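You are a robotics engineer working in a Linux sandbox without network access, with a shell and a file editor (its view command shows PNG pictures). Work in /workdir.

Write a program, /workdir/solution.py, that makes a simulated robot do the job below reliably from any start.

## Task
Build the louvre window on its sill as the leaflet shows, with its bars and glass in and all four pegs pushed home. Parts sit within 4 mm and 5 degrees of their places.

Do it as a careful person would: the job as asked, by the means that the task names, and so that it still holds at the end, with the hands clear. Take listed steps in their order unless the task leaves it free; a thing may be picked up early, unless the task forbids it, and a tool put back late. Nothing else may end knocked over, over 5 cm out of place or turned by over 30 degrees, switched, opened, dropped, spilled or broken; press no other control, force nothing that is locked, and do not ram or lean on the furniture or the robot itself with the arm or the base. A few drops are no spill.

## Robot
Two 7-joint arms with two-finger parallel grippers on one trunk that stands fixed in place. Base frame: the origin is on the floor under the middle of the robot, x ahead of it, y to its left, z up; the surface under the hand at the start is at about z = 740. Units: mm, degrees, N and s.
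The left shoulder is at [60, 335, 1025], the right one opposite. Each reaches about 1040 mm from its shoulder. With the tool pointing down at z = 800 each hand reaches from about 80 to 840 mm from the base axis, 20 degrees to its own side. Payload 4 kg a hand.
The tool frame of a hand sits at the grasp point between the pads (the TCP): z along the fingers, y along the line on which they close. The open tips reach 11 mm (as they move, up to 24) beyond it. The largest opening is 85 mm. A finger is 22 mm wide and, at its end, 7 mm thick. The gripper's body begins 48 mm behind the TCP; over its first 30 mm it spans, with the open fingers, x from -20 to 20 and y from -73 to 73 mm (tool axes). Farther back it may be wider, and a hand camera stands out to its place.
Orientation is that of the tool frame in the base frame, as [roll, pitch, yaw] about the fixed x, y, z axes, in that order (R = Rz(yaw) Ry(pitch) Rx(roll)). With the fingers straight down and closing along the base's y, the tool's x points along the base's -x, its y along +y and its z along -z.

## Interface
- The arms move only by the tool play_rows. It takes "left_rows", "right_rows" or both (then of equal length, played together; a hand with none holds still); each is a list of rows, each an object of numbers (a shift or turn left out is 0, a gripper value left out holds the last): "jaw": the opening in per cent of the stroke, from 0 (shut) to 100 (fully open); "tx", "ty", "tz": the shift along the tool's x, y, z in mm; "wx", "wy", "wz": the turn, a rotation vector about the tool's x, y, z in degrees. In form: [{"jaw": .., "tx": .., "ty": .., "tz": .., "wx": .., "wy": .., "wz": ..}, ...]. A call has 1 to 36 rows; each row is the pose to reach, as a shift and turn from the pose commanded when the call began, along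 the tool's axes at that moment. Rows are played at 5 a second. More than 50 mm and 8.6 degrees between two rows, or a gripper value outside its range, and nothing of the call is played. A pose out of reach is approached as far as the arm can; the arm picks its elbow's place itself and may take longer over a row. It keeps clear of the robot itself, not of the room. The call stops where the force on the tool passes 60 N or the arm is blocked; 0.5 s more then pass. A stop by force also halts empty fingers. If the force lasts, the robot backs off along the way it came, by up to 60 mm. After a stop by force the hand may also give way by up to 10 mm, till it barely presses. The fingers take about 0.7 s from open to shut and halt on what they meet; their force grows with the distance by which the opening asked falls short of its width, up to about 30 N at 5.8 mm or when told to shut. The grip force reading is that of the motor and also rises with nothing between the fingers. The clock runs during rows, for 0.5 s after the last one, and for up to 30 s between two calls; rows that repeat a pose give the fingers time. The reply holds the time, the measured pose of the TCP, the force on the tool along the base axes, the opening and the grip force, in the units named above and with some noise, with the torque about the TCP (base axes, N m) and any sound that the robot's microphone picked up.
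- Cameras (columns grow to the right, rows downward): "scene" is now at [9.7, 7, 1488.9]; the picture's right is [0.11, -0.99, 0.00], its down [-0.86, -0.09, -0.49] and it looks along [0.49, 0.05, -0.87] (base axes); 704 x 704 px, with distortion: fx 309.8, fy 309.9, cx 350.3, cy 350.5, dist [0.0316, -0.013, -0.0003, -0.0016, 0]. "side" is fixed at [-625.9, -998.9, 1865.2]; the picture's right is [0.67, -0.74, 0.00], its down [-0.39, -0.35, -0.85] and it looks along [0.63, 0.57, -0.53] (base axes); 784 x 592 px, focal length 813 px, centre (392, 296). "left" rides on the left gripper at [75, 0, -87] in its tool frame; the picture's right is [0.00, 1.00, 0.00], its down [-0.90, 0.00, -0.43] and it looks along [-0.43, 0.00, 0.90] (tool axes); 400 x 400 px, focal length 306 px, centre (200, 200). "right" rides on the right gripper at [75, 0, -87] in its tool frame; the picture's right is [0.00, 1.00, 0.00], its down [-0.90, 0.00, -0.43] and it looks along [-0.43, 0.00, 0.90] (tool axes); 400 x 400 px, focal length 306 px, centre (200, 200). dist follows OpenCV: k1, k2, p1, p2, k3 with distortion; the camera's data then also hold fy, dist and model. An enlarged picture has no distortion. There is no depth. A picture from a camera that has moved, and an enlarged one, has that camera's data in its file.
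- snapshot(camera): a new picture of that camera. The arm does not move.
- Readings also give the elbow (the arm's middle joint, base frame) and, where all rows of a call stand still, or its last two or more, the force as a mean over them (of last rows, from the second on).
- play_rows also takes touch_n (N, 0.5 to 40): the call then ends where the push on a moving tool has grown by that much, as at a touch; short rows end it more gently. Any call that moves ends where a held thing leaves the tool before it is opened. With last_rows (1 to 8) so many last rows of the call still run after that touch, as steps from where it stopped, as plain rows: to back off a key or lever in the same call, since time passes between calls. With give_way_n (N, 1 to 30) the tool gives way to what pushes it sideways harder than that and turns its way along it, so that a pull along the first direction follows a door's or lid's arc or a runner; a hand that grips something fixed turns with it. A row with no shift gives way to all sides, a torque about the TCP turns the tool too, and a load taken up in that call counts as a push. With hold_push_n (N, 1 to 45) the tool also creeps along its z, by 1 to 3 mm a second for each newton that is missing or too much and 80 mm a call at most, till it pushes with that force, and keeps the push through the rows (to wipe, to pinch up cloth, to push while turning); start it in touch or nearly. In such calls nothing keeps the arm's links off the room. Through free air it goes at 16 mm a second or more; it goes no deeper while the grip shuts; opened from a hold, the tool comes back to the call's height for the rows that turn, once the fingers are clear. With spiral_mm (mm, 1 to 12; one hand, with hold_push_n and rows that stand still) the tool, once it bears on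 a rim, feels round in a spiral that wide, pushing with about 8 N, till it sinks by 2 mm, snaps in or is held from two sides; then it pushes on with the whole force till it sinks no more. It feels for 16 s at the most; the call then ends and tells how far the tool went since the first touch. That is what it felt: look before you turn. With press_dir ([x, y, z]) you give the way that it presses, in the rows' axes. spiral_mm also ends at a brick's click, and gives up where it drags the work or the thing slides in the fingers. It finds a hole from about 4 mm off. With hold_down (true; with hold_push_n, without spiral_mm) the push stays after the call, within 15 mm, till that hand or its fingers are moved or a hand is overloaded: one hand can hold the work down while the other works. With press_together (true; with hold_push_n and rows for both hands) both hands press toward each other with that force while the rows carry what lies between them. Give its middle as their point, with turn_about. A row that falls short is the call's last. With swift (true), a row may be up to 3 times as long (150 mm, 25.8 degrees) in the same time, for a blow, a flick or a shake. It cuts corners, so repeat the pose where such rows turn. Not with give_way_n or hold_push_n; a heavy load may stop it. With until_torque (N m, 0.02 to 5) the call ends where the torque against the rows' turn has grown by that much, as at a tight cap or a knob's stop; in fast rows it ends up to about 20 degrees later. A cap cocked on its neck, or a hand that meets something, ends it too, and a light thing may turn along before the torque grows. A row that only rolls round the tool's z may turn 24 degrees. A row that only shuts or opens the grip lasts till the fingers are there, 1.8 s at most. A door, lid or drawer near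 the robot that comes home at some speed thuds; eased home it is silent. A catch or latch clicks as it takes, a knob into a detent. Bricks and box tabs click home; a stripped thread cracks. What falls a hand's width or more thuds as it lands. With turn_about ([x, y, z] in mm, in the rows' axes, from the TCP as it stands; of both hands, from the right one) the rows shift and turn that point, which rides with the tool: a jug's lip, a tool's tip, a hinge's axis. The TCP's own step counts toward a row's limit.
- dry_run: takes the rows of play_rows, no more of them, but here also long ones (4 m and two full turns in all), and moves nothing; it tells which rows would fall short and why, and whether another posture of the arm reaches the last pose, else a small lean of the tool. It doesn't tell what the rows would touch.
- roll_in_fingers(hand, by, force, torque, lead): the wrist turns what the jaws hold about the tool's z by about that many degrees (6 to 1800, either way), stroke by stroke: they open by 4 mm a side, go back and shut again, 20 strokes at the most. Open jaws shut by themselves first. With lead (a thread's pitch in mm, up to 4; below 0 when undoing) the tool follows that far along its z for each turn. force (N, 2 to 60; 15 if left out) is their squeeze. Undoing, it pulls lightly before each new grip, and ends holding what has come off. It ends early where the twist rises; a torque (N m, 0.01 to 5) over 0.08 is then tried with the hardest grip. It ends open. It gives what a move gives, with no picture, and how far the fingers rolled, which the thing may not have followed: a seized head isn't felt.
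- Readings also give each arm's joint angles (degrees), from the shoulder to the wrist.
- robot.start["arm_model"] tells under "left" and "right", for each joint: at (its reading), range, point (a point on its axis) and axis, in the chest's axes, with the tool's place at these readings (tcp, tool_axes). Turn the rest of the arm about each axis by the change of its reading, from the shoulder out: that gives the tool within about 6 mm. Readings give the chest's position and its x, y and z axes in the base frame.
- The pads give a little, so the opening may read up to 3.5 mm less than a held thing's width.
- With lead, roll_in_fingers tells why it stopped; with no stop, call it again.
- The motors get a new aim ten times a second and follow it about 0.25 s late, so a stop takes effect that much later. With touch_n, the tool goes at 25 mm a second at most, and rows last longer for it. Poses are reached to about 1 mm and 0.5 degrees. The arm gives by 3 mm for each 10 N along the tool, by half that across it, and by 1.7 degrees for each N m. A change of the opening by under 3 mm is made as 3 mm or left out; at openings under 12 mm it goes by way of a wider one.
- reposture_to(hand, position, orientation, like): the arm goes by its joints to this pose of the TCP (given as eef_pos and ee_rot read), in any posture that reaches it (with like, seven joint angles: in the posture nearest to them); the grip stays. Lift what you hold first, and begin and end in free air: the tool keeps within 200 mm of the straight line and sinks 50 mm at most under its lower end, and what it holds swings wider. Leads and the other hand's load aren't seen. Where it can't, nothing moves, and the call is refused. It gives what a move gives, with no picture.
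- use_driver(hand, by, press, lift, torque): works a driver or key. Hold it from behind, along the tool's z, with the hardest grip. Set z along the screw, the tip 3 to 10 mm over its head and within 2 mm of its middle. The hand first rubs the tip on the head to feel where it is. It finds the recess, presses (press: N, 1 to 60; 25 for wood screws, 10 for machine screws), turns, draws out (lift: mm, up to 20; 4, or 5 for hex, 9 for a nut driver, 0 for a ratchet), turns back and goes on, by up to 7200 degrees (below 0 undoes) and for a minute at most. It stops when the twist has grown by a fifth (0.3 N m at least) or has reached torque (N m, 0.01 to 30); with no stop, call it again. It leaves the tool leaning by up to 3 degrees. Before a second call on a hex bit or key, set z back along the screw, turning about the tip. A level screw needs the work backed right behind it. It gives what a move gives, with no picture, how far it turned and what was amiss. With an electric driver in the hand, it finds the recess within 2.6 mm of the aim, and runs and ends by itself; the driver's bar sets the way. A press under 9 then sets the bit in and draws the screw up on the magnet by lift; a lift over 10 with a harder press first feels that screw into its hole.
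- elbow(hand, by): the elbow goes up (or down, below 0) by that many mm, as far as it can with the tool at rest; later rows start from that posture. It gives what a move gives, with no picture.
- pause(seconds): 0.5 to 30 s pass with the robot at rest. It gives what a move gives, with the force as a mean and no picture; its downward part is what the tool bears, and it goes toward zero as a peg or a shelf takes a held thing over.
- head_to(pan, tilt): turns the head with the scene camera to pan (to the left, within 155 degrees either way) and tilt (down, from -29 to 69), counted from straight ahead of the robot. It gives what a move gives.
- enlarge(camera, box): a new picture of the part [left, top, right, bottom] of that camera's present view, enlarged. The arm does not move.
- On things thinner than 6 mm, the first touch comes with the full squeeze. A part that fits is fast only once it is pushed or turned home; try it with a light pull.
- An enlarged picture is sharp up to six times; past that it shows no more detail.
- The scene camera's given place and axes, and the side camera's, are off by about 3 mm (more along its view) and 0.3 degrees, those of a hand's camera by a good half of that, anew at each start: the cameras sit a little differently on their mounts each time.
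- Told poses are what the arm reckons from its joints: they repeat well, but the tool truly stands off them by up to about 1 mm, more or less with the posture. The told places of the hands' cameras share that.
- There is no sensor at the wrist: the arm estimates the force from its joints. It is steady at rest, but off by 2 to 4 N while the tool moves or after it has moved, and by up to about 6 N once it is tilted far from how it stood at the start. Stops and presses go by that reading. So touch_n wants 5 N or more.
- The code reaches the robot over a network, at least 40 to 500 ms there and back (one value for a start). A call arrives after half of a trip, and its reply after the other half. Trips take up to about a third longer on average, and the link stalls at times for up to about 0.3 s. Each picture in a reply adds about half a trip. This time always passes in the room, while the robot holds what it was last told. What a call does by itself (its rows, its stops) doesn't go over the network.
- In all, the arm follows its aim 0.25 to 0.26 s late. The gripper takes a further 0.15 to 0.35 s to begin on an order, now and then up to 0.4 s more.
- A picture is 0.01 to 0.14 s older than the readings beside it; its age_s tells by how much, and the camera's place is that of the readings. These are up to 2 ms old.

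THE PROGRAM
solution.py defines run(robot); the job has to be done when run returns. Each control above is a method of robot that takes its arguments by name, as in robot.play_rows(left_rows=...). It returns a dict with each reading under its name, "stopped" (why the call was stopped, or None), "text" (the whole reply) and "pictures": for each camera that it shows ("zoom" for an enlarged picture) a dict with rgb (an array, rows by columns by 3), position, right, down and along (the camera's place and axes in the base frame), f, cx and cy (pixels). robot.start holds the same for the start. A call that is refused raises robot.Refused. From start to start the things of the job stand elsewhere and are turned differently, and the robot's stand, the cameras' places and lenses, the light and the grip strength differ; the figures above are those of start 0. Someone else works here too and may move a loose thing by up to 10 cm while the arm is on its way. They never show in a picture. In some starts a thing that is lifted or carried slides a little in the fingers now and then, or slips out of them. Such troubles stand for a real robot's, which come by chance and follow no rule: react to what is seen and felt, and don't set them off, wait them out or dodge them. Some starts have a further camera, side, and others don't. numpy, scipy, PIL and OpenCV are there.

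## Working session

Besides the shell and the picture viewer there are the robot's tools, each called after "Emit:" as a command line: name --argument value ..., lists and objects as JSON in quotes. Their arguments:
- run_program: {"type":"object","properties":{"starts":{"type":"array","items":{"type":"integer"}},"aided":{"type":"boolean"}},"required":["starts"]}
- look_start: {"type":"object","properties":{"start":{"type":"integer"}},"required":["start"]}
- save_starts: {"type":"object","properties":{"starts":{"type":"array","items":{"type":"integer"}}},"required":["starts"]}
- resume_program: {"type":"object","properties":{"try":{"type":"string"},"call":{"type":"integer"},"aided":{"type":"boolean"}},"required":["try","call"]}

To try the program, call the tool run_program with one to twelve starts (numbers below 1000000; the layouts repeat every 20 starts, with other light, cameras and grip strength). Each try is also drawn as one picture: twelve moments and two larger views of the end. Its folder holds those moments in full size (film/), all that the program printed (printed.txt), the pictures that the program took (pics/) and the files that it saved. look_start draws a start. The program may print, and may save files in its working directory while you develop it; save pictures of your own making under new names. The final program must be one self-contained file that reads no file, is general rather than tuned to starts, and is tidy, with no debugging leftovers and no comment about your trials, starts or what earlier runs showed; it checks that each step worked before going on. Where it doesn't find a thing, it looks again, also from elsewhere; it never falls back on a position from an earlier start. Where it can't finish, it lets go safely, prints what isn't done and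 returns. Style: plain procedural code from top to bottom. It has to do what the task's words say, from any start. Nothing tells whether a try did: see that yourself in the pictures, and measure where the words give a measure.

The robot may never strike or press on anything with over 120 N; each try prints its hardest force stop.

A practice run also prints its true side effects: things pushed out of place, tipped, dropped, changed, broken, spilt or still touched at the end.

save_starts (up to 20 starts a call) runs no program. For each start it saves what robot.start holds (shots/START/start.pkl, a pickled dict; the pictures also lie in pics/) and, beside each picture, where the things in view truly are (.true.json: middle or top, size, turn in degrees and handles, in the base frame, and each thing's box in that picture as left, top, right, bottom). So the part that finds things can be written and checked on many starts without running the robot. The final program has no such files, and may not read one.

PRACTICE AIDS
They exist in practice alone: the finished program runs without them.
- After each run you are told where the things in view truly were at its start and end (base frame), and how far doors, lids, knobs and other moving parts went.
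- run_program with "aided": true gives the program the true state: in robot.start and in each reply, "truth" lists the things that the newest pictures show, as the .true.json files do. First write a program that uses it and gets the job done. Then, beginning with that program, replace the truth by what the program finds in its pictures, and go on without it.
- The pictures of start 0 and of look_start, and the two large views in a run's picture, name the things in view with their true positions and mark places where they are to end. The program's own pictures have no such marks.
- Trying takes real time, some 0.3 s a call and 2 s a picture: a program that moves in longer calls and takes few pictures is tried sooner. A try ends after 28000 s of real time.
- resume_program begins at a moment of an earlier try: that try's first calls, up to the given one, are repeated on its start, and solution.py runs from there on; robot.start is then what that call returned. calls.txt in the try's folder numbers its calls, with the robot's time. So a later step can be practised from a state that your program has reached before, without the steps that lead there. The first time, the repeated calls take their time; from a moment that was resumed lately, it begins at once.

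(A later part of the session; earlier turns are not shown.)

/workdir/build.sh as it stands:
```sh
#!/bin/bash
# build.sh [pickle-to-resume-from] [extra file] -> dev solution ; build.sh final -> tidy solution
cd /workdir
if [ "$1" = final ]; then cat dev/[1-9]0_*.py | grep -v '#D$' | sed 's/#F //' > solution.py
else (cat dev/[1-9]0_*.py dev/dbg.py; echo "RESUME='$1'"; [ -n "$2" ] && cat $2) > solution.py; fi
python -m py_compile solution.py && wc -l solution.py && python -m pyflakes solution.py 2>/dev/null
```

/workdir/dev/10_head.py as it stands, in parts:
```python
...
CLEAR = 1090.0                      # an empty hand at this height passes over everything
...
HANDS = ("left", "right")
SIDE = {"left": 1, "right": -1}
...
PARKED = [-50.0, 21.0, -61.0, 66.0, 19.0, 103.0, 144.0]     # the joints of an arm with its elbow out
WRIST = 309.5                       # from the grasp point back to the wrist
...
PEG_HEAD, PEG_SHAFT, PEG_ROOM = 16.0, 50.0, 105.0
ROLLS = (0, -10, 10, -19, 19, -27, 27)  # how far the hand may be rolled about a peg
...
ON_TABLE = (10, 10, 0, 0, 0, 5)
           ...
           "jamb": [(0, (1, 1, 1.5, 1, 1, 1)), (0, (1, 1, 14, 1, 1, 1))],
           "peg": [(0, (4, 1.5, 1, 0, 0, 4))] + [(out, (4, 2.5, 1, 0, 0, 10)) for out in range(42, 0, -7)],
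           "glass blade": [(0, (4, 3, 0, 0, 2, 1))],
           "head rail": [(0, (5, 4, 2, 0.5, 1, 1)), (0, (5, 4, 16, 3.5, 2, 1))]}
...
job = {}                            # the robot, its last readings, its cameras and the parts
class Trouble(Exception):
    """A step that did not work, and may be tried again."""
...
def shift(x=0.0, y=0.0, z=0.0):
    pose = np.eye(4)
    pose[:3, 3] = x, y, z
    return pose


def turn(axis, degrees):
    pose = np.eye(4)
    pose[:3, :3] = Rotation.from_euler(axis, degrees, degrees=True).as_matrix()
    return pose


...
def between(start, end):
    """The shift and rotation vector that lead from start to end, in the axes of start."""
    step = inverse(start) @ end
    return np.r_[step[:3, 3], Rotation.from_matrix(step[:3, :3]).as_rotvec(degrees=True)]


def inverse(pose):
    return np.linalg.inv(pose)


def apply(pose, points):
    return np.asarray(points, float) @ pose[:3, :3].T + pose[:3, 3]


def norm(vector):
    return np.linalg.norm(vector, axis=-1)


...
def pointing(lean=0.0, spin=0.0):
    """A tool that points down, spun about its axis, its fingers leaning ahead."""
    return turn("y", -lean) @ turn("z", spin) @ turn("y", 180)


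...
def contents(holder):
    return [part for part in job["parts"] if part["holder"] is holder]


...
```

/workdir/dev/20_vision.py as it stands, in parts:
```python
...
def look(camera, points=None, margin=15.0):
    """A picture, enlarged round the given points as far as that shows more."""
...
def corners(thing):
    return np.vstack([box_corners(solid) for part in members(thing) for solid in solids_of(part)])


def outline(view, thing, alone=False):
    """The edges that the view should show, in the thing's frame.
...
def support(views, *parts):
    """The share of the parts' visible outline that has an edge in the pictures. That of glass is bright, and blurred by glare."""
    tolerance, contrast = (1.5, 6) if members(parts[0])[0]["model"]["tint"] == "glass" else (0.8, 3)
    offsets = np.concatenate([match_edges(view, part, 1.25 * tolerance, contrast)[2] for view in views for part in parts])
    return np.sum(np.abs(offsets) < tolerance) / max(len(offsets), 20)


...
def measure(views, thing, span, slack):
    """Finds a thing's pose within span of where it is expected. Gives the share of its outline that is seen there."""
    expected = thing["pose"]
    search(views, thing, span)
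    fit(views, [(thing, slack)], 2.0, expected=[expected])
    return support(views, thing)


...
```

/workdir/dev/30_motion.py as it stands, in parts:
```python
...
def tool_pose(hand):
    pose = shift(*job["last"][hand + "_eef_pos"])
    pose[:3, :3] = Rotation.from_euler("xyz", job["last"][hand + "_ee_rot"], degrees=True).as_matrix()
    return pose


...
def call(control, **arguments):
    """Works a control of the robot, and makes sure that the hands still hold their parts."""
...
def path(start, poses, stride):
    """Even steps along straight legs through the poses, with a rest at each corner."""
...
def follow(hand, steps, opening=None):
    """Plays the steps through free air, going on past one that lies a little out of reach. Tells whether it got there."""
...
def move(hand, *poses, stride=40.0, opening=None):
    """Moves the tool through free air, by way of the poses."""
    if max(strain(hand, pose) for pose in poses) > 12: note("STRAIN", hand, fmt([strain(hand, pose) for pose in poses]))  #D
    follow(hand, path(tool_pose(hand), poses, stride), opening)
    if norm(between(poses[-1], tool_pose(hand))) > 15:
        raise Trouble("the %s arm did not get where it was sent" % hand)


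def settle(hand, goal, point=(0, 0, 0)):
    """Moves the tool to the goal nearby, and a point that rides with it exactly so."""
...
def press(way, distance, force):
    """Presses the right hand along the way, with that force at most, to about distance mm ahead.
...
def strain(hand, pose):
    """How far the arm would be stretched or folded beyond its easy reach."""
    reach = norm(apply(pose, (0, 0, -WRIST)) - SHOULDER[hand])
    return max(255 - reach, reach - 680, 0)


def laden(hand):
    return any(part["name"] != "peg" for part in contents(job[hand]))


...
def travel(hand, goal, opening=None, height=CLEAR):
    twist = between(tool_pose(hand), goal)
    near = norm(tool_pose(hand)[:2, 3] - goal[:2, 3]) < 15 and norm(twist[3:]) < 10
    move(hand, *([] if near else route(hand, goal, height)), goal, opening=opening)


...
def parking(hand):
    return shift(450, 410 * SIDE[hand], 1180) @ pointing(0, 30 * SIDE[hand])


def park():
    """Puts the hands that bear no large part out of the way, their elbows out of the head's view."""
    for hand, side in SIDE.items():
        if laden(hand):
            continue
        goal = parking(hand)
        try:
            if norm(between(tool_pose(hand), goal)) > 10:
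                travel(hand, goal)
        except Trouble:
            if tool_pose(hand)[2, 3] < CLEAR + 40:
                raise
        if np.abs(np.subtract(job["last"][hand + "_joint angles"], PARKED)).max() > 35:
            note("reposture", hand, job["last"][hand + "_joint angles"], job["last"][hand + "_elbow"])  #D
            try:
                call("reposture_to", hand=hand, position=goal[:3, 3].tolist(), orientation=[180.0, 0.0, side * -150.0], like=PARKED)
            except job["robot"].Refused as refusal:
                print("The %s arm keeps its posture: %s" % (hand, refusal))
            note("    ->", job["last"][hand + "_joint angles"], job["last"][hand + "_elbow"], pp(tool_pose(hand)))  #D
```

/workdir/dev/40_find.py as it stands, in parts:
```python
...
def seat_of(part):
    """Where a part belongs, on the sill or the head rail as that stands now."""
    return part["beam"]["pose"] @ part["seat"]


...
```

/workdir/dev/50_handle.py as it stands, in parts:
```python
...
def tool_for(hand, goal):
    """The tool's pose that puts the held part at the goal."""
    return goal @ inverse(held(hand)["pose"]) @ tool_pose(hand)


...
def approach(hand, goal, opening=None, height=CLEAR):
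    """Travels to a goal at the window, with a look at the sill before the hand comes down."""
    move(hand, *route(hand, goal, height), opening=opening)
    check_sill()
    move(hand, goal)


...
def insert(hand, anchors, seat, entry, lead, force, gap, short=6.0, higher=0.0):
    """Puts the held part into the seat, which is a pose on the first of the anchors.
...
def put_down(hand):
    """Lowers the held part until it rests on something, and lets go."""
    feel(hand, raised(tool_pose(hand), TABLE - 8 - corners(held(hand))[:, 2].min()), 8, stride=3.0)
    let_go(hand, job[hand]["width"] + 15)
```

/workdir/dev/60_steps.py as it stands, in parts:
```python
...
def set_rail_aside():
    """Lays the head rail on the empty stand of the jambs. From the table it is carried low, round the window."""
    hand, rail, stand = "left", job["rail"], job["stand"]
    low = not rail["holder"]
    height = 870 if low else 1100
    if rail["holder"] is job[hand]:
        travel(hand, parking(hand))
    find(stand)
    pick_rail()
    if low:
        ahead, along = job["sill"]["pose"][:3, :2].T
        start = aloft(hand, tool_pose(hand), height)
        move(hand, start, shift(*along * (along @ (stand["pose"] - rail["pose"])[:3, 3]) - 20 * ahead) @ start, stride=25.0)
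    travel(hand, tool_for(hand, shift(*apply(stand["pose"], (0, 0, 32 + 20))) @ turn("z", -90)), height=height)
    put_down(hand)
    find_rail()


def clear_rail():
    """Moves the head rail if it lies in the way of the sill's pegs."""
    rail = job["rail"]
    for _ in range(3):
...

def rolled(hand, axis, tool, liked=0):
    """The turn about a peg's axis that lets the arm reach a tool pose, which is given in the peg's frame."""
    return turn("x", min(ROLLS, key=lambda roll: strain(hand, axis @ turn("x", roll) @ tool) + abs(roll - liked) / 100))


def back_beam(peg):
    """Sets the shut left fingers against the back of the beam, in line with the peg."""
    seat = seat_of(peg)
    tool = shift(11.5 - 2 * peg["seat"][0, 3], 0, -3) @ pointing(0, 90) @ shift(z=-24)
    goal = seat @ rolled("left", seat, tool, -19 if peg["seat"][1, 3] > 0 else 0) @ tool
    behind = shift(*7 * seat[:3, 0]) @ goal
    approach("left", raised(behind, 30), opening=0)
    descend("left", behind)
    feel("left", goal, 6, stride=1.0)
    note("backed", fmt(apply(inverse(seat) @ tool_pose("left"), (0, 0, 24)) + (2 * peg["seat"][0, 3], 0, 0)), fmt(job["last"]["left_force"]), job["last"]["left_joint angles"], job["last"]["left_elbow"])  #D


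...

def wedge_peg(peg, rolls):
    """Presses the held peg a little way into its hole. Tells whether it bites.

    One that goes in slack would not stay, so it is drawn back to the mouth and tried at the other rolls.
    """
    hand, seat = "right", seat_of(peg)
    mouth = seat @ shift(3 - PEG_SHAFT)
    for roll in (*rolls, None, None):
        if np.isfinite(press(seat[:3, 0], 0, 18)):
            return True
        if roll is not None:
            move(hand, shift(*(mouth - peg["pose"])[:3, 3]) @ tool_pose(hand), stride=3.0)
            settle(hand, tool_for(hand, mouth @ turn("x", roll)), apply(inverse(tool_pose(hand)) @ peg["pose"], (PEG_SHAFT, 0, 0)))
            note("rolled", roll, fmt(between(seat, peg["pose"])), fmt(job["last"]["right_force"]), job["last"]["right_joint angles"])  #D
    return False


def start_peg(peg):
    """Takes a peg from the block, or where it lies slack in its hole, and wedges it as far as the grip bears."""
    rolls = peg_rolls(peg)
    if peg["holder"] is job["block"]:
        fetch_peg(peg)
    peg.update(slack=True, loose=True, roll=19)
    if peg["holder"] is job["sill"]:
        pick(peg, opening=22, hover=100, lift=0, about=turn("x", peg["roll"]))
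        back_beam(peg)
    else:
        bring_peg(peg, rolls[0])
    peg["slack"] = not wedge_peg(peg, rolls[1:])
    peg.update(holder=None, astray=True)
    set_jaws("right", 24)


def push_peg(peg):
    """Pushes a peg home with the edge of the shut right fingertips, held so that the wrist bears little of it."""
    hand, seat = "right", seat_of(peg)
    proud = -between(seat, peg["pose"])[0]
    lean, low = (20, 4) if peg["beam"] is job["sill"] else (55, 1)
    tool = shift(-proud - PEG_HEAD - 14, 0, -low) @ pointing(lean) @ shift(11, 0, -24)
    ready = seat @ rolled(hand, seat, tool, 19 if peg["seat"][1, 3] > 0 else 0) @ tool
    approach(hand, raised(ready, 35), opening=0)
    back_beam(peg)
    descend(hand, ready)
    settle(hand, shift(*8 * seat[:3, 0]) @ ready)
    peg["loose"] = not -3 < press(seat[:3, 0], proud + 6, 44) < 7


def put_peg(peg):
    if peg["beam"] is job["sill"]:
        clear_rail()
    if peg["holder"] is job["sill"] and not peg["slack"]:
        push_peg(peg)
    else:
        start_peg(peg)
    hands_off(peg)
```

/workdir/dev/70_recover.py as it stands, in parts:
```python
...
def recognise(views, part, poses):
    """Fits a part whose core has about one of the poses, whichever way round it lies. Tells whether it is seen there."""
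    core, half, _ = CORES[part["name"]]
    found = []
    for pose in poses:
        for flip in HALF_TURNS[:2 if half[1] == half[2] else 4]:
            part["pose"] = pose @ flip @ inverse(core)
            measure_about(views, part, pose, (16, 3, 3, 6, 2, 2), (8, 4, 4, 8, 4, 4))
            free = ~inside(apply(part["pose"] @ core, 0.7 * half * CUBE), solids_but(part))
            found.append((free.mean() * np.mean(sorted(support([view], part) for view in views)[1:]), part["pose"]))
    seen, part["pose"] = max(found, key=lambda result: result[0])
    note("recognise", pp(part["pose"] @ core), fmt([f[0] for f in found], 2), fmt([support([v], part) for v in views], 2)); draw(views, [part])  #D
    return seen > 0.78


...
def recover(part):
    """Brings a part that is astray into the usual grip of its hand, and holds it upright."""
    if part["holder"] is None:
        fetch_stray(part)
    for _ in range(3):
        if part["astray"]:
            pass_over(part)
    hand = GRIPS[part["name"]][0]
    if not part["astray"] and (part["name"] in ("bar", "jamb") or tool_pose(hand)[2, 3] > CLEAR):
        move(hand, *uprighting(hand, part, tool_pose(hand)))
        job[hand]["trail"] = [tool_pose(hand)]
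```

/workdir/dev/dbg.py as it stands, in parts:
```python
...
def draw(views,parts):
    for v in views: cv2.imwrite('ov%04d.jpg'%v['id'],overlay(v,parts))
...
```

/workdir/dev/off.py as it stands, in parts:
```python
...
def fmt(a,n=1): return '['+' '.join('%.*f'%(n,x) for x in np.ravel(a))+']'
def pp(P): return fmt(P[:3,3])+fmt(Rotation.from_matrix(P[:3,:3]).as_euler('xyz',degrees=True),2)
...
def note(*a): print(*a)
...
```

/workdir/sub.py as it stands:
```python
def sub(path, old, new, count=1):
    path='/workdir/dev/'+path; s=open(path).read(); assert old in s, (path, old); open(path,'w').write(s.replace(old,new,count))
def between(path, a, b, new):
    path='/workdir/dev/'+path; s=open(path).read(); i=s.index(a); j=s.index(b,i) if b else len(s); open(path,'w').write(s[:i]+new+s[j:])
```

```bash
cd /workdir; grep -n "SAVE\|TROUBLE\|GAVE" runs/080_start130/log.txt | tail -40 | cut -c1-120 | head -30; grep -n "SAVE\|TROUBLE\|GAVE" runs/080_start112/log.txt | tail -12 | cut -c1-120; sed -n 57,140p dev/20_vision.py
```

```text
437:623 TROUBLE the left arm did not get where it was sent
460:623 ==== SAVE trouble623 call 623
465:630 ==== SAVE peg3_2 call 630
473:639 TROUBLE the left arm did not get where it was sent
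496:639 ==== SAVE trouble639 call 639
501:646 ==== SAVE peg3_3 call 646
509:655 TROUBLE the left arm did not get where it was sent
532:655 ==== SAVE trouble655 call 655
537:662 ==== SAVE peg3_4 call 662
545:671 TROUBLE the left arm did not get where it was sent
568:671 ==== SAVE trouble671 call 671
573:678 ==== SAVE peg3_5 call 678
581:687 TROUBLE the left arm did not get where it was sent
604:687 ==== SAVE trouble687 call 687
609:694 ==== SAVE peg3_6 call 694
617:703 TROUBLE the left arm did not get where it was sent
640:703 ==== SAVE trouble703 call 703
645:710 ==== SAVE peg3_7 call 710
653:719 TROUBLE the left arm did not get where it was sent
676:719 ==== SAVE trouble719 call 719
681:726 ==== SAVE peg3_8 call 726
689:735 TROUBLE the left arm did not get where it was sent
712:735 ==== SAVE trouble735 call 735
717:742 ==== SAVE peg3_9 call 742
726:754 TROUBLE something is in the way of the right hand
749:754 ==== SAVE trouble754 call 754
754:761 ==== SAVE peg3_10 call 761
762:770 TROUBLE the left arm did not get where it was sent
785:770 ==== SAVE trouble770 call 770
790:777 ==== SAVE peg3_11 call 777
148:202 ==== SAVE jamb1_0 call 202
158:221 ==== SAVE jamb2_0 call 221
172:243 ==== SAVE peg1_0 call 243
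184:267 TROUBLE cannot find the head rail
208:267 ==== SAVE trouble267 call 267
213:278 TROUBLE cannot find the head rail
237:278 ==== SAVE trouble278 call 278
238:281 TROUBLE the head rail does not lie flat where it was left
262:281 ==== SAVE trouble281 call 281
264:286 ==== SAVE peg1_1 call 286
303:389 GAVE UP cannot find the head rail
327:389 ==== SAVE trouble389 call 389
def look(camera, points=None, margin=15.0):
    """A picture, enlarged round the given points as far as that shows more."""
    lens = job[camera]
    size, low = lens["size"], np.zeros(2)
    if points is not None:
        seen = apply(inverse(lens_pose(camera) @ lens["mount"]), np.atleast_2d(points))
        depth = np.maximum(seen[:, 2:], 20.0)
        pixels, pad = lens["centre"] + lens["f"] * seen[:, :2] / depth, margin * lens["f"] / depth
        first, last = np.clip((pixels - pad).min(0), 0, size), np.clip((pixels + pad).max(0), 0, size)
        size = np.clip((last - first).max(), size / 6, size)
        low = np.clip((first + last - size) / 2, 0, lens["size"] - size)
    picture = job["robot"].enlarge(camera=camera, box=[float(v) for v in (*low, *(low + size))])["pictures"]["zoom"]
    view = {"camera": camera, "told": told_pose(picture), "f": picture["f"], **develop(picture["rgb"]),
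            "centre": np.array([picture["cx"], picture["cy"]]),
            "arms": [solid for hand in HANDS for solid in arm_solids(hand, hand == camera)]}
    view["pose"] = view["told"] @ lens["mount"]
    if "table" not in lens:
        colours = view["tints"].reshape(-1, 2)
        lens["table"] = np.median(colours[colours[:, 0] < np.percentile(colours[:, 0], 8) + 0.1], axis=0)
    return view


def project(view, points):
    seen = apply(inverse(view["pose"]), points)
    return view["centre"] + view["f"] * seen[..., :2] / np.maximum(seen[..., 2:], 1.0)


def sample(image, pixels):
    pixels = (pixels - 0.5).astype(np.float32)
    return cv2.remap(image, pixels[..., 0], pixels[..., 1], cv2.INTER_LINEAR, borderMode=cv2.BORDER_REPLICATE)


def hidden(points, eye, solids):
    """Which points lie in or behind one of the boxes."""
    covered = np.zeros(len(points), bool)
    for pose, half in solids:
        start = (points - pose[:3, 3]) @ pose[:3, :3]
        ray = (eye - pose[:3, 3]) @ pose[:3, :3] - start + 1e-9
        near, far = (-half + 0.05 - start) / ray, (half - 0.05 - start) / ray
        enter, leave = np.minimum(near, far).max(1), np.maximum(near, far).min(1)
        covered |= (enter < leave) & (leave > 0) & (enter < 1)
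    return covered


def solids_of(part):
    return [(part["pose"] @ pose, half) for pose, half in part["model"]["solids"]]


def members(thing):
    """A hand or a rack that has no model of its own is known by what it holds."""
    return [thing] if thing["model"]["solids"] else contents(thing)


def corners(thing):
    return np.vstack([box_corners(solid) for part in members(thing) for solid in solids_of(part)])


def outline(view, thing, alone=False):
    """The edges that the view should show, in the thing's frame.

    For a thing taken alone, only itself and its contents count as hiding them.
    """
    others = [thing] + contents(thing) if alone else job["parts"]
    cover = [solid for part in others if part["model"]["tint"] != "glass" for solid in solids_of(part)]
    found = [np.zeros((0, 6))]
    for part in members(thing):
        edges = [part["model"]["edges"]]
        for cloud in part["model"]["rounds"]:
            pixels = project(view, apply(part["pose"], cloud)).astype(np.float32)
            hull = cloud[cv2.convexHull(pixels, returnPoints=False)[:, 0]]
            edges += [line(hull[i - 1], hull[i], 2.5) for i in range(len(hull))]
        edges = np.vstack(edges)
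        if not alone:
            pixels = project(view, apply(part["pose"], edges[:, :3]))
            edges = edges[((pixels > 4) & (pixels < view["size"] - 4)).all(1)]
        solids = cover + solids_of(part) + ([] if alone else view["arms"])
        edges = edges[~hidden(apply(part["pose"], edges[:, :3]), view["pose"][:3, 3], solids)]
        seat = inverse(thing["pose"]) @ part["pose"]
        found.append(np.c_[apply(seat, edges[:, :3]), edges[:, 3:] @ seat[:3, :3].T])
    return np.vstack(found)


def match_edges(view, part, reach, contrast=3):
    """Looks to both sides of the part's outline for the picture's edges, reach mm far.
```

```bash
cd /workdir; sed -n 412,459p runs/080_start130/log.txt | cut -c1-260; sed -n 172,184p runs/080_start112/log.txt | cut -c1-200;  sed -n 264,303p runs/080_start112/log.txt | cut -c1-200; cat dev/off.py | head -40
```

```text
601    > play_rows ('l', '[644.6 166.2 1025.1]', '[6.1 -2.3 0.6]', 0.0) ('r', '[518.4 202.3 1008.5]', '[-8.8 -2.9 0.2]', 14.8) 
601 press [0.4 0.0 0.0 1.2 0.5 -0.5] [-0.4 0.0 0.0 0.9 -1.2 0.5] [1.2 -0.3 -0.3 -1.9 0.7 0.7] [-180.0, 19.2, -107.3] [104.4, 3.6, 149.0]
602    > play_rows ('l', '[644.6 165.9 1025.1]', '[7.2 -2.4 0.9]', 0.0) ('r', '[519.9 201.9 1008.8]', '[-8.8 0.1 -1.5]', 14.8) 
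602 press [0.4 -0.3 0.0 2.7 0.1 -0.2] [-1.0 0.4 -0.0 2.0 -2.0 0.6] [2.3 -0.4 0.0 -1.9 3.7 -1.0] [-179.9, 19.2, -107.3] [104.5, 3.5, 149.2]
603    > play_rows ('l', '[644.0 166.1 1025.3]', '[8.4 -3.5 0.3]', 0.0) ('r', '[522.2 201.1 1008.9]', '[-9.5 -1.7 -1.0]', 14.8) 
603 press [-0.2 -0.1 0.2 5.0 -0.7 -0.1] [-1.0 0.6 -0.2 3.1 -2.3 0.4] [3.5 -1.5 -0.6 -2.6 1.9 -0.5] [-179.8, 19.2, -107.3] [104.5, 3.5, 149.4]
604    > play_rows ('l', '[644.7 166.1 1025.6]', '[10.1 -3.8 1.0]', 0.0) ('r', '[523.2 201.5 1008.8]', '[-12.9 -1.5 -0.9]', 14.8) 
604 press [0.5 -0.1 0.5 6.0 -0.3 -0.2] [-1.5 0.5 -0.7 6.1 -4.2 0.5] [5.2 -1.8 0.1 -6.0 2.1 -0.4] [-179.7, 19.2, -107.3] [104.5, 3.4, 149.6]
605    > play_rows ('l', '[644.8 165.6 1025.7]', '[10.4 -4.1 1.1]', 0.0) ('r', '[525.0 200.7 1008.8]', '[-12.1 0.2 0.3]', 14.8) 
605 press [0.6 -0.6 0.6 7.8 -1.1 -0.2] [-2.3 1.2 -1.1 6.3 -4.8 0.5] [5.5 -2.1 0.2 -5.2 3.8 0.8] [-179.7, 19.2, -107.3] [104.5, 3.5, 149.8]
606    > play_rows ('l', '[644.7 165.5 1025.8]', '[11.9 -4.4 1.7]', 0.0) ('r', '[528.3 199.7 1008.7]', '[-11.6 0.7 -1.9]', 14.8) 
606 press [0.5 -0.7 0.7 11.1 -2.1 -0.3] [-3.2 1.8 -1.4 6.6 -5.3 0.8] [7.0 -2.4 0.8 -4.7 4.3 -1.4] [-179.6, 19.2, -107.3] [104.5, 3.5, 149.8]
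607 eased 10.5 of 0.0 lag 7.9 push 5.8 [0.6 -0.5 0.5 11.5 -1.5 -0.5] [1.9 0.5 -0.9 0.7 0.9 0.7] [43.4, 37.7, 2.7, 112.3, 22.7, -47.7, 80.6]
613 spot sill [613] [596.6 42.8 780.0][0.00 0.00 -17.52] [0.0 0.0 -0.0 -0.0 0.0 0.0] 0.82
613 inspect peg 613 [-31.3 2.7 0.5 -0.0 0.0 -3.6] [0.67 0.50 1.00] 0.99
614 spot sill [614] [596.6 42.8 780.0][0.00 0.00 -17.52] [-0.0 -0.0 -0.0 0.0 0.0 0.0] 0.83
614 inspect peg 614 [-31.3 2.7 0.5 -0.0 0.0 -3.6] [0.67 0.56 1.00] 1.00
614 ==== SAVE peg3_1 call 614
616 check 616 0.90 188 0.85
619 check 619 0.91 130 0.88
619 STRAIN left [19.3]
620 SHORT left [-4.8 0.1 -16.2 4.3 -1.2 -1.6] [8.4, 52.0, -62.8, 41.8, 66.8, 107.6, 66.2] 1
621 SHORT left [-4.6 0.3 -15.6 4.3 -1.2 -1.6] [8.4, 52.0, -62.8, 41.9, 66.8, 107.5, 66.1] 1
622 SHORT left [-4.4 0.3 -15.6 4.3 -1.2 -1.6] [8.4, 52.0, -62.8, 41.9, 66.8, 107.5, 66.1] 1
623 SHORT left [-4.5 0.3 -15.7 4.3 -1.2 -1.6] [8.4, 52.0, -62.8, 41.9, 66.8, 107.5, 66.1] 1
623 TROUBLE the left arm did not get where it was sent
623 time_s: 1136.1
left_eef_pos: [649.4, 163.6, 1071.7]
left_ee_rot: [-175.1, 20.2, -105.6]
left_force: [-0.8, 1.3, 0.2]
left_wrist_torque: [-0.14, -0.25, -0.19]
left_width: 0.0
left_grip_force: 27.2
left_joint angles: [8.4, 52.0, -62.8, 41.9, 66.8, 107.5, 66.1]
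left_elbow: [385.8, 290.9, 1288.2]
left hand out of reach, approached as far as the arm can: row 1 (row 1: the arm would meet the other arm; short by 16.0 mm and 5.0 degrees)
right_eef_pos: [495.4, 218.4, 1043.8]
right_ee_rot: [149.2, 50.5, 137.7]
right_force: [-1.9, -4.3, -0.1]
right_wrist_torque: [0.17, -0.08, 0.77]
right_width: 0.0
right_grip_force: 26.4
right_joint angles: [54.1, 52.5, -43.6, 63.1, 90.3, 89.0, 51.3]
right_elbow: [259.9, -66.0, 1283.9]
left joints allow a turn about the tool's z of: [110.0, 0.0]
chest position: [-0.0, -0.0, 1024.8]
chest axes: [[1.0, 0.0, 0.0], [0.0, 1.0, 0.0], [0.0, 0.0, 1.0]]
head pan, tilt: [2.3, 53.4]
243 ==== SAVE peg1_0 call 243
244 spot head rail [244] [380.9 43.5 772.0][-0.00 -0.00 2.11] [-0.2 -0.2 -0.0 -0.0 -0.0 0.0] 0.99
245 spot head rail [245] [381.0 43.7 772.0][-0.00 -0.00 2.10] [0.1 0.2 -0.0 -0.0 -0.0 -0.0] 1.00
246 spot jamb stand [246] [503.5 293.4 780.0][0.00 0.00 -2.64] [0.8 0.5 -0.0 -0.0 0.0 0.1] 0.89
247 spot jamb stand [247] [503.7 293.6 780.0][0.00 0.00 -2.60] [0.2 0.2 -0.0 -0.0 0.0 0.0] 0.99
249 spot head rail [249] [380.6 44.6 772.0][-0.00 -0.00 2.14] [-0.4 0.9 -0.0 -0.0 0.0 0.0] 1.00
251 grip head rail [-1.8 -3.2 2.8] [13.6, 42.7, -30.2, 117.3, 33.3, 19.4, 20.9]
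256    > play_rows ('l', '[504.4 292.6 806.6]', '[-0.3 -1.6 -3.3]', 58.0) stopped in row 10 (left hand): TOUCH
261 spot head rail [261] [480.3 236.1 812.0][0.00 -0.00 -90.82] [56.5 -24.0 -0.0 0.0 -0.0 -0.9] 0.45
263 spot head rail [263] [615.2 176.9 812.0][-0.00 -0.00 -91.50] [115.7 110.9 0.0 -0.0 -0.0 -1.5] 0.11
265 spot head rail [265] [482.8 241.8 812.0][0.00 -0.00 -90.77] [50.8 -21.5 -0.0 0.0 -0.0 -0.8] 0.51
267 spot head rail [267] [511.3 241.5 812.0][-0.00 -0.00 -90.78] [51.1 7.1 -0.0 -0.0 -0.0 -0.8] 0.52
267 TROUBLE cannot find the head rail
286 ==== SAVE peg1_1 call 286
287 spot bar rack [287] [498.1 -214.2 780.0][-0.00 -0.00 -5.77] [-0.0 -0.0 -0.0 -0.0 0.0 -0.0] 0.98
288 spot bar rack [288] [498.1 -214.2 780.0][-0.00 -0.00 -5.77] [0.0 0.0 -0.0 0.0 0.0 0.0] 0.99
289 spot peg block [289] [620.6 -349.1 777.0][-0.00 -0.00 -23.17] [-0.0 -0.0 -0.0 0.0 0.0 0.0] 0.80
290 spot peg block [290] [620.6 -349.1 777.0][-0.00 0.00 -23.21] [0.0 0.0 -0.0 0.0 0.0 -0.0] 0.92
291 spot jamb stand [291] [503.0 334.6 780.0][0.00 0.00 -3.43] [-2.6 40.9 -0.0 -0.0 0.0 -0.8] 0.97
292 spot jamb stand [292] [502.9 334.9 780.0][0.00 0.00 -3.36] [-0.0 0.3 -0.0 -0.0 0.0 0.1] 0.99
299 hunt [293, 295, 297, 299] [506.5 255.3 771.8][-90.98 -0.77 -0.84] 0.54
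307 hunt [301, 303, 305, 307] [508.7 255.1 772.6][89.97 -0.10 179.25] 0.57
307 hunt [301, 303, 305, 307] [507.5 255.0 771.9][90.20 -0.04 179.22] 0.60
307 recognise [507.0 255.1 771.4][89.78 0.38 179.21] [0.75 0.68 0.73 0.68 0.75 0.68 0.69 0.68] [0.42 0.78 0.69 0.79]
315 hunt [309, 311, 313, 315] [507.9 255.1 771.7][89.94 1.15 179.21] 0.57
315 hunt [309, 311, 313, 315] [510.1 255.1 772.5][-90.16 -0.70 -0.89] 0.59
315 recognise [507.5 255.2 771.7][89.67 0.68 179.15] [0.71 0.70 0.67 0.67 0.68 0.67 0.71 0.67] [0.48 0.61 0.69 0.82]
323 hunt [317, 319, 321, 323] [507.6 255.1 770.6][90.49 1.10 179.34] 0.56
331 hunt [325, 327, 329, 331] [507.6 255.4 770.0][90.35 -0.21 179.21] 0.57
331 hunt [325, 327, 329, 331] [507.6 255.2 771.0][89.64 0.32 -0.71] 0.60
331 recognise [507.1 255.2 771.4][89.67 0.38 179.16] [0.72 0.67 0.69 0.68 0.67 0.73 0.69 0.68] [0.47 0.68 0.65 0.84]
339 hunt [333, 335, 337, 339] [507.8 254.9 771.3][89.41 -0.79 -0.73] 0.57
339 hunt [333, 335, 337, 339] [508.0 255.0 771.2][90.63 0.43 179.12] 0.61
339 recognise [506.3 255.1 772.2][89.71 0.10 179.23] [0.73 0.76 0.72 0.71 0.74 0.66 0.72 0.72] [0.49 0.77 0.73 0.78]
340 reposture left [-27.7, 13.2, -22.4, 67.8, 5.4, 99.7, 156.6] [139.9, 379.0, 1435.0]
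341     -> [-49.7, 20.3, -59.9, 66.8, 17.7, 102.1, 145.2] [144.0, 443.1, 1420.9] [449.7 410.0 1179.7][-179.90 -0.10 -150.10]
348 hunt [342, 344, 346, 348] [394.5 235.1 866.3][-113.92 -31.26 -169.30] 0.15
356 hunt [350, 352, 354, 356] [506.9 254.5 771.7][-89.95 -0.21 -0.78] 0.50
356 hunt [350, 352, 354, 356] [505.8 254.6 771.7][-90.53 0.07 -0.88] 0.50
356 recognise [506.5 254.9 772.1][-90.23 0.14 179.19] [0.74 0.75 0.64 0.65 0.75 0.76 0.63 0.63] [0.34 0.69 0.80 0.79]
364 hunt [358, 360, 362, 364] [508.6 255.1 770.4][89.43 -0.94 -0.78] 0.58
364 hunt [358, 360, 362, 364] [509.8 255.2 771.8][-89.65 0.39 179.20] 0.60
364 recognise [507.0 254.7 771.3][90.61 0.60 179.41] [0.63 0.71 0.68 0.66 0.69 0.69 0.72 0.68] [0.75 0.78 0.63 0.51]
365 reposture left [-27.7, 13.4, -22.6, 67.5, 5.4, 100.0, 156.8] [140.8, 379.2, 1435.0]
366     -> [-50.0, 20.4, -60.5, 66.8, 17.9, 102.1, 145.2] [143.9, 443.9, 1420.8] [450.4 410.4 1180.2][-179.80 0.10 -150.20]
373 hunt [367, 369, 371, 373] [505.9 253.1 773.3][-90.66 0.04 179.14] 0.36
381 hunt [375, 377, 379, 381] [508.7 255.1 772.9][90.18 -0.12 179.30] 0.55
381 hunt [375, 377, 379, 381] [507.4 255.3 773.9][-90.08 0.45 179.14] 0.58
381 recognise [506.9 255.4 772.4][90.38 -0.47 -0.81] [0.67 0.71 0.69 0.67 0.69 0.67 0.68 0.68] [0.53 0.62 0.72 0.80]
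389 hunt [383, 385, 387, 389] [507.2 255.1 770.6][90.67 -0.57 179.36] 0.58
389 hunt [383, 385, 387, 389] [506.7 255.1 770.8][89.69 0.12 -0.73] 0.62
389 recognise [506.4 255.7 768.1][-90.06 2.10 178.93] [0.68 0.68 0.73 0.65 0.68 0.68 0.69 0.69] [0.62 0.47 0.74 0.83]
389 GAVE UP cannot find the head rail
import sys; sys.path.insert(0,"/workdir/dev")
import glob, time, pickle, sys
src=''.join(open(f).read() for f in sorted(glob.glob('/workdir/dev/[1-8]0_*.py')))
exec(compile(src,'lib','exec'))
np.set_printoptions(precision=2,suppress=True,linewidth=170)
def fmt(a,n=1): return '['+' '.join('%.*f'%(n,x) for x in np.ravel(a))+']'
def pp(P): return fmt(P[:3,3])+fmt(Rotation.from_matrix(P[:3,:3]).as_euler('xyz',degrees=True),2)
def unpack(d):
    v=dict(d); rgb=cv2.imdecode(d['rgb'],1); v['rgb']=rgb; v.update(develop(rgb)); return v
def survey(path):
    rec=pickle.load(open(path,'rb')); job.clear(); job.update(rec['job'],parts=[]); V={}
    for d in rec['views']: V.setdefault(d['tag'],[]).append(unpack(d))
    T={}
    for t in rec['truth']: T.setdefault(t['name'],[]).append(t)
    return V,T
def overlay(view,parts,size=600):
    k=size/view['rgb'].shape[0]; im=cv2.resize(view['rgb'][...,::-1],None,fx=k,fy=k,interpolation=cv2.INTER_CUBIC)
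    for part in parts:
        P,way,off=match_edges(view,part,1.0)
        for u,o in zip(project(view,apply(part['pose'],P))*k-.5,off):
            cv2.circle(im,(int(u[0]*16),int(u[1]*16)),18,(0,255,0) if abs(o)<0.7 else (255,0,255),-1,cv2.LINE_AA,4)
    return im
def sheet(ims,cols,path='/tmp/a.png'):
    ims=list(ims); ims+=[ims[0]*0]*(-len(ims)%cols)
    cv2.imwrite(path,np.vstack([np.hstack(ims[i:i+cols]) for i in range(0,len(ims),cols)]))

SILL=beam_model(124,370,40,-33,(18.8,28.8),5.25,-15); RAIL=beam_model(58,350,32,0,(19.6,29.6),6.4,-16)
def calib(V,T):
    s=T['window sill'][0]; r=T['head rail'][0]
    sill=new_part('sill',SILL,shift(*s['centre'][:2],780)@turn('z',s['yaw']+90)); rail=new_part('rail',RAIL,shift(*r['centre'][:2],772)@turn('z',r['yaw']+90))
    vs=V['sill']+V['rail']+V['cal']; fl=(10,10,0,0,0,5)
    for reach in(6,2):
        m=fit(vs,[(sill,fl),(rail,fl)],reach,{'scene':(4,4,6,.4,.4,.4),'left':(2,2,2,.25,.25,.25),'right':(2,2,2,.25,.25,.25)})
        for c in m: job[c]['mount']=m[c]
    for l in V.values():
        for v in l: v['pose']=v['told']@job[v['camera']]['mount']
    return sill,rail
def onplane(view,px,z):
    d=view['pose'][:3,:3]@np.r_[(np.array(px)-view['centre'])/view['f'],1]; e=view['pose'][:3,3]; return e+d*(z-e[2])/d[2]
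def fit_params(views,part,make,p0,slack,pslack,reach=3):
```

```bash
cd /workdir; sed -n '/^RESUME=/,$p' runs/082_start120/solution.py; cat runs/082_start120/printed.txt | cut -c1-300; cat runs/081_start120/printed.txt | cut -c1-400 | head; sed -n '/^def support/,/^def measure(/p' dev/20_vision.py | head -120
```

```text
RESUME='/workdir/runs/080_start120/job_peg2_4.pkl'
def build():
    h='right'
    def rp(tag,goal,like):
        e=Rotation.from_matrix(goal[:3,:3]).as_euler('xyz',degrees=True).tolist()
        try:
            kw={} if like is None else {'like':[float(v) for v in like]}
            call('reposture_to',hand=h,position=goal[:3,3].tolist(),orientation=e,**kw); print(tag,'OK',job['last'][h+'_joint angles'],job['last'][h+'_width']); return True
        except job['robot'].Refused as r: print(tag,r); return False
    print(job['last'][h+'_joint angles'])
    g=parking(h); near=shift(-88)@g
    move(h,near); print(job['last'][h+'_joint angles'],job['last'][h+'_elbow'])
    call('elbow',hand=h,by=100); print('elbow',job['last'][h+'_joint angles'],job['last'][h+'_elbow'])
    rp('near',near,PARKED)
    rp('goal',g,PARKED)
[-171.3, -14.3, -146.2, 67.3, -7.9, 100.8, 172.7]
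[-154.0, -1.5, -133.5, 81.0, -1.2, 97.9, 170.2] [67.1, -309.0, 1444.8]
elbow [-154.0, -1.5, -133.6, 81.0, -1.2, 97.9, 170.2] [66.9, -308.0, 1445.0]
near OK [-63.9, 2.1, -50.3, 80.7, 1.5, 97.9, 163.7] 14.7
goal OK [-49.2, 20.7, -60.1, 66.3, 18.3, 102.6, 145.0] 14.7
Not in place: head rail, glass blade, glass blade, glass blade, peg, peg, peg.
[-171.3, -14.3, -146.2, 67.3, -7.9, 100.8, 172.7]
same it found no way there; nothing moved
low it found no way there; nothing moved
high it found no way there; nothing moved
out it found no way there; nothing moved
in it found no way there; nothing moved
side it found no way there; nothing moved
spin it found no way there; nothing moved
spin- it found no way there; nothing moved
tilt it found no way there; nothing moved
def support(views, *parts):
    """The share of the parts' visible outline that has an edge in the pictures. That of glass is bright, and blurred by glare."""
    tolerance, contrast = (1.5, 6) if members(parts[0])[0]["model"]["tint"] == "glass" else (0.8, 3)
    offsets = np.concatenate([match_edges(view, part, 1.25 * tolerance, contrast)[2] for view in views for part in parts])
    return np.sum(np.abs(offsets) < tolerance) / max(len(offsets), 20)


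def fit(views, free, reach=3.0, mounts=None, expected=None):
    """Moves parts until their outlines lie on the pictures' edges.

    free lists (part, slack), the slack being how far it may be off its present (or expected)
    pose along and about its own axes. mounts gives a slack to cameras. Gives their fitted mounts.
    """
    mounts = mounts or {}
    seats = {view["camera"]: inverse(view["told"]) @ view["pose"] for view in views}
    nodes = [part for part, _ in free] + [{"pose": seats[camera]} for camera in mounts]
    slack = np.concatenate([np.array(s, float) for s in [s for _, s in free] + list(mounts.values())]) + 1e-4
    priors = (expected or [part["pose"] for part, _ in free]) + [job[camera]["mount"] for camera in mounts]
    column = {camera: 6 * (len(free) + i) for i, camera in enumerate(mounts)}
    for reach in np.geomspace(reach, 1.0, 6):
        rows, offsets = [], []
        for view in views:
            for i, (part, _) in enumerate(free):
                points, way, offset = match_edges(view, part, reach)
                found = np.isfinite(offset)
                points, way = points[found], way[found]
                row = np.zeros((len(points), len(slack)))
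                local = way @ part["pose"][:3, :3]
                row[:, 6 * i:6 * i + 6] = np.c_[local, np.radians(np.cross(points, local))]
                if view["camera"] in mounts:
                    seen, local = apply(inverse(view["pose"]) @ part["pose"], points), way @ view["pose"][:3, :3]
                    first = column[view["camera"]]
                    row[:, first:first + 6] = -np.c_[local, np.radians(np.cross(seen, local))]
                rows.append(row)
                offsets.append(offset[found])
        rows, offsets = np.vstack(rows), np.concatenate(offsets)
        drift = np.concatenate([between(prior, node["pose"]) for prior, node in zip(priors, nodes)])
        step = np.zeros(len(slack))
        for spread in reach * np.array([1, 0.5, 0.3, 0.25, 0.25]):
            weighted = rows.T / (1 + ((offsets - rows @ step) / spread) ** 2) ** 2
            step = np.linalg.solve(weighted @ rows + np.diag(slack ** -2), weighted @ offsets - drift / slack ** 2)
        for node, twist in zip(nodes, step.reshape(-1, 6)):
            relocate(node, node["pose"] @ from_twist(twist), apart=nodes)
        for view in views:
            if view["camera"] in mounts:
                view["pose"] = view["told"] @ nodes[column[view["camera"]] // 6]["pose"]
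    return {camera: nodes[first // 6]["pose"] for camera, first in column.items()}


def edge_distances(view):
    """For eight directions, each pixel's distance from the nearest edge of that direction."""
    if "distances" not in view:
        dx, dy = view["slopes"]
        strongest = np.argmax(dx ** 2 + dy ** 2, axis=2)[..., None]
        dx, dy = (np.take_along_axis(slope, strongest, 2)[..., 0] for slope in (dx, dy))
        counts = [np.clip(slope * 20 / view["grain"], -30000, 30000).astype(np.int16) for slope in (dx, dy)]
        edges = cv2.Canny(*counts, 50, 100, L2gradient=True) > 0
        direction = np.arctan2(dy, dx) * 8 / np.pi
        maps = [~(edges & (np.abs((direction - k) % 8 - 4) < 0.9)) for k in range(8)]
        view["distances"] = np.stack([cv2.distanceTransform(m.astype(np.uint8), cv2.DIST_L2, 3) for m in maps])
    return view["distances"]


def rate_poses(view, pose, edges, spots, twists, grain, weights=None):
    """How well the edges and the spots of colour would match the view at each twist from the pose."""
    seen_from = inverse(view["pose"]) @ pose
    turns = (seen_from[:3, :3] @ Rotation.from_rotvec(twists[:, 3:], degrees=True).as_matrix()).astype(np.float32)
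    origins = apply(seen_from, twists[:, :3]).astype(np.float32)[:, :, None]

    def place(points):
        seen = turns @ points.T.astype(np.float32) + origins
        scale = np.float32(view["f"]) / np.maximum(seen[:, 2], 1)
        u, v = seen[:, 0] * scale + np.float32(view["centre"][0]), seen[:, 1] * scale + np.float32(view["centre"][1])
        inside = (u > 0) & (v > 0) & (u < view["size"]) & (v < view["size"])
        return u, v, (v.astype(int) * inside, u.astype(int) * inside), inside, scale

    u, v, pixel, inside, scale = place(edges[:, :3])
    u2, v2 = place(edges[:, :3] + edges[:, 3:])[:2]
    direction = np.rint(np.arctan2(v2 - v, u2 - u) * (8 / np.pi)).astype(int) % 8
    distance = edge_distances(view)[(direction, *pixel)] / (grain * scale + 1)
    rating = np.average(np.maximum(1 - distance, 0) * inside, 1, weights)
    for tint, points in spots.items():
        _, _, pixel, inside, _ = place(points)
        rating *= 0.2 + 0.8 * (likeness(view, tint)[pixel] * inside).mean(1)
    return rating


def likeness(view, tint):
    """How much each pixel has that colour, from 0 to 1."""
    if tint not in view:
        off = view["tints"] - job[view["camera"]]["table"] - TINT[tint]
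        view[tint] = np.exp(-(norm(off) / (0.1 + 0.25 * norm(TINT[tint]))) ** 4)
        brightness = view["light"][..., 1] / np.median(view["light"][..., 1])
        view[tint] *= {"iron": brightness < 1, "beech": brightness > 0.35}.get(tint, True)
    return view[tint]


def coloured(view, part):
    """The share of the part's spots that have its colour in the view."""
    pixels = project(view, apply(part["pose"], part["model"]["spots"]))
    return sample(likeness(view, part["model"]["tint"]), pixels[None]).mean()


def search(views, thing, span):
    """Moves the thing to its best match within span, along and about its own axes."""
    random, span = np.random.default_rng(0), np.array(span, float)
    wide = span[:3].max() > 30
    shown = [(view, outline(view, thing, alone=wide)) for view in views]
    shown = [(view, random.permutation(edges)[:160], len(edges)) for view, edges in shown if len(edges) > 5]
    if not shown:
        return
    spots = {}
    if wide and members(thing)[0]["model"]["tint"]:
        points = [apply(inverse(thing["pose"]) @ part["pose"], part["model"]["spots"]) for part in members(thing)]
        spots[members(thing)[0]["model"]["tint"]] = random.permutation(np.vstack(points))[:40]
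    points = np.vstack([edges for _, edges, _ in shown])[:, :3]
    levers = np.r_[1, 1, 1, [np.radians(norm(np.delete(points, axis, 1)).max()) for axis in range(3)]]
    twists = random.uniform(-span, span, (40000 if wide else 3000, 6))
    twists[0] = 0
    for grain in (12, 6, 3, 1.5) if wide else (5, 2.5, 1.2):
```

```bash
cd /workdir; python - <<'E'
import sys; sys.path.insert(0,'/workdir')
from sub import *
# park
between('30_motion.py','def park():',None,'''def set_elbow_out(hand):
    """Gives a parked arm its usual posture. With a peg in the fingers, there is a way only while the elbow is over the shoulder."""
    places = [parking(hand)]
    note("reposture", hand, job["last"][hand + "_joint angles"], job["last"][hand + "_elbow"])  #D
    if contents(job[hand]):
        places.insert(0, shift(-88) @ parking(hand))
        follow(hand, path(tool_pose(hand), places[:1], 40.0))
    try:
        for place in places:
            call("reposture_to", hand=hand, position=place[:3, 3].tolist(), orientation=[180.0, 0.0, SIDE[hand] * -150.0], like=PARKED)
    except job["robot"].Refused as refusal:
        print("The %s arm keeps its posture: %s" % (hand, refusal))
    note("    ->", job["last"][hand + "_joint angles"], job["last"][hand + "_elbow"], pp(tool_pose(hand)))  #D


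def park():
    """Puts the hands that bear no large part out of the way, their elbows out of the head's view."""
    for hand in itertools.filterfalse(laden, HANDS):
        try:
            if norm(between(tool_pose(hand), parking(hand))) > 10:
                travel(hand, parking(hand))
        except Trouble:
            if tool_pose(hand)[2, 3] < CLEAR + 40:
                raise
        if np.abs(np.subtract(job["last"][hand + "_joint angles"], PARKED)).max() > 35:
            set_elbow_out(hand)
''')
sub('70_recover.py','if not part["astray"] and (part["name"] in','if laden(hand) and not part["astray"] and (part["name"] in')
sub('70_recover.py','return seen > 0.78','return seen > (0.66 if part["model"]["tint"] == "wood" else 0.78)')
sub('10_head.py','for out in range(42, 0, -7)],','for out in range(42, 0, -7)]\n                  + [(46, (4, 2.5, 1, 0, 6, 25))],')
between('60_steps.py','def rolled(','def back_beam','''def rolled(hand, axis, tool, liked, rolls=ROLLS):
    """The turn about a peg's axis that lets the arm reach a tool pose, given in the peg's frame, with its wrist clear of the other arm."""
    def cost(roll):
        pose = axis @ turn("x", roll) @ tool
        across = -SIDE[hand] * apply(pose, (0, 0, -WRIST))[1]
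        return strain(hand, pose) + max(across - 175, 0) + abs(roll - liked) / 100
    return turn("x", min(rolls, key=cost))


''')
sub('60_steps.py','''    lean, low = (20, 4) if peg["beam"] is job["sill"] else (55, 1)
''','''    lean, low, rolls = (20, 4, ROLLS) if peg["beam"] is job["sill"] else (55, 1, ROLLS + (35, 45, 55))
''')
sub('60_steps.py','19 if peg["seat"][1, 3] > 0 else 0) @ tool\n    approach(hand','19 if peg["seat"][1, 3] > 0 else 0, rolls) @ tool\n    approach(hand')
between('60_steps.py','def wedge_peg(','def start_peg','''def line_up_peg(peg, roll):
    """Draws the held peg back until only its tip is in the hole, and sets it straight, at that roll."""
    hand, mouth, tip = "right", seat_of(peg) @ shift(3 - PEG_SHAFT), (PEG_SHAFT, 0, 0)
    move(hand, shift(*apply(mouth, tip) - apply(peg["pose"], tip)) @ tool_pose(hand), stride=3.0)
    settle(hand, tool_for(hand, mouth @ turn("x", roll)), apply(inverse(tool_pose(hand)) @ peg["pose"], tip))
    note("rolled", roll, fmt(between(seat_of(peg), peg["pose"])), fmt(job["last"]["right_force"]), job["last"]["right_joint angles"])  #D


def wedge_peg(peg, rolls):
    """Presses the held peg a little way into its hole. Tells whether it bites.

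    One that goes in slack would not stay, so it is drawn back to the mouth and tried at the other rolls.
    """
    for roll in (*rolls, None, None):
        if np.isfinite(press(seat_of(peg)[:3, 0], 0, 18)):
            return True
        if roll is not None:
            line_up_peg(peg, roll)
    return False


''')
sub('60_steps.py','''        back_beam(peg)
    else:
        bring_peg''','''        back_beam(peg)
        line_up_peg(peg, rolls[0])
    else:
        bring_peg''')
sub('60_steps.py','''    if peg["holder"] is job["sill"] and not peg["slack"]:
''','''    off = between(seat_of(peg), peg["pose"])
    askew = off[0] < -46 or (off[0] < -36 and norm(off[4:]) > 6.5)
    if peg["holder"] is job["sill"] and not (peg["slack"] or askew):
''')
E
sed -n '/^def rolled/,/^def back_beam/p' dev/60_steps.py; grep -c "def back_beam\|def start_peg" dev/60_steps.py; tail -5 dev/30_motion.py; cat > /tmp/t.py <<'E'
exec(open('/workdir/dev/off.py').read())
for x,y,yaw in((596,43,-17.5),(596,43,-5),(530,60,-17),(530,0,15),(600,60,15),(500,60,0)):
  for by in(139,-139):
    out=[]
    for beam in(0,1):
        seat=shift(x,y,780)@turn('z',yaw)@shift(-62,by,226 if beam else -15)
        lean,low,rolls=(55,1,ROLLS+(35,45,55)) if beam else (20,4,ROLLS)
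        tool=shift(-38-30,0,-low)@pointing(lean)@shift(11,0,-24)
        R=rolled('right',seat,tool,19*(by>0),rolls); p=seat@R@tool
        t2=shift(11.5+(58 if beam else 124),0,-3)@pointing(0,90)@shift(z=-24); R2=rolled('left',seat,t2,-19*(by>0))
        out+=['R%3.0f'%between(np.eye(4),R)[3],fmt(apply(p,(0,0,-WRIST)),0),'s%.0f'%strain('right',p),'L%3.0f'%between(np.eye(4),R2)[3],'|']
    print(x,y,yaw,by,*out)
E
python /tmp/t.py
```

```text
def rolled(hand, axis, tool, liked, rolls=ROLLS):
    """The turn about a peg's axis that lets the arm reach a tool pose, given in the peg's frame, with its wrist clear of the other arm."""
    def cost(roll):
        pose = axis @ turn("x", roll) @ tool
        across = -SIDE[hand] * apply(pose, (0, 0, -WRIST))[1]
        return strain(hand, pose) + max(across - 175, 0) + abs(roll - liked) / 100
    return turn("x", min(rolls, key=cost))


def back_beam(peg):
2
        except Trouble:
            if tool_pose(hand)[2, 3] < CLEAR + 40:
                raise
        if np.abs(np.subtract(job["last"][hand + "_joint angles"], PARKED)).max() > 35:
            set_elbow_out(hand)
596 43 -17.5 139 R 19 [365 157 1054] s0 L  0 | R 55 [203 157 1110] s0 L 19 |
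596 43 -17.5 -139 R  0 [312 -13 1071] s0 L-27 | R  0 [164 34 1187] s0 L-27 |
596 43 -5 139 R 19 [346 105 1054] s0 L-19 | R 19 [195 158 1177] s0 L-19 |
596 43 -5 -139 R  0 [330 -73 1071] s0 L-27 | R  0 [176 -60 1187] s0 L-27 |
530 60 -17 139 R 19 [298 172 1054] s0 L-19 | R 55 [136 171 1110] s0 L-19 |
530 60 -17 -139 R  0 [246 1 1071] s0 L  0 | R  0 [98 47 1187] s0 L  0 |
530 0 15 139 R 19 [274 -28 1054] s0 L-19 | R 19 [114 -29 1177] s0 L-19 |
530 0 15 -139 R  0 [320 -200 1071] s0 L-19 | R-27 [149 -161 1168] s13 L-19 |
600 60 15 139 R 19 [344 32 1054] s0 L-19 | R 19 [184 31 1177] s0 L-19 |
600 60 15 -139 R  0 [390 -140 1071] s0 L-27 | R  0 [240 -180 1187] s0 L-27 |
500 60 0 139 R 19 [246 99 1054] s0 L-19 | R 19 [91 140 1177] s0 L-19 |
500 60 0 -139 R  0 [246 -79 1071] s0 L  0 | R  0 [91 -79 1187] s0 L-10 |
```

```bash
cd /workdir; python - <<'E'
import sys; sys.path.insert(0,'/workdir')
from sub import *
sub('60_steps.py','''height=height)
    put_down(hand)
''','''height=height)
    views = [look("scene", corners(stand), 20), look(hand)]
    note("stand", [v["id"] for v in views], [len(outline(v, stand)) for v in views], fmt([support([v], stand) for v in views], 2)); draw(views, [stand])  #D
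    if low and measure(views, stand, (8, 8, 0, 0, 0, 3), ON_TABLE) < 0.35:
        raise Trouble("the stand of the jambs is not where it was")
    note("stand after", fmt([support([v], stand) for v in views], 2))  #D
    put_down(hand)
''')
E
sed -n '/^def measure(/,$p' dev/20_vision.py; mkdir -p bak10; cp dev/*.py bak10/; ./build.sh ""
```

```text
def measure(views, thing, span, slack):
    """Finds a thing's pose within span of where it is expected. Gives the share of its outline that is seen there."""
    expected = thing["pose"]
    search(views, thing, span)
    fit(views, [(thing, slack)], 2.0, expected=[expected])
    return support(views, thing)


def measure_about(views, part, pivot, span, slack):
    """Measures a part, with the span and the slack given along and about the axes of the pivot."""
    holder, part["holder"] = part["holder"], {"pose": pivot, "model": model([])}
    seen = measure(views, part["holder"], span, slack)
    part["holder"] = holder
    return seen


def align(view, anchor, span):
    """Roughly corrects a view's pose, so that it shows the anchor where that is known to be."""
    pose = anchor["pose"]
    if len(outline(view, anchor)) >= 15:
        search([view], anchor, span)
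        view["pose"] = pose @ inverse(anchor["pose"]) @ view["pose"]
        relocate(anchor, pose)
2007 solution.py
```

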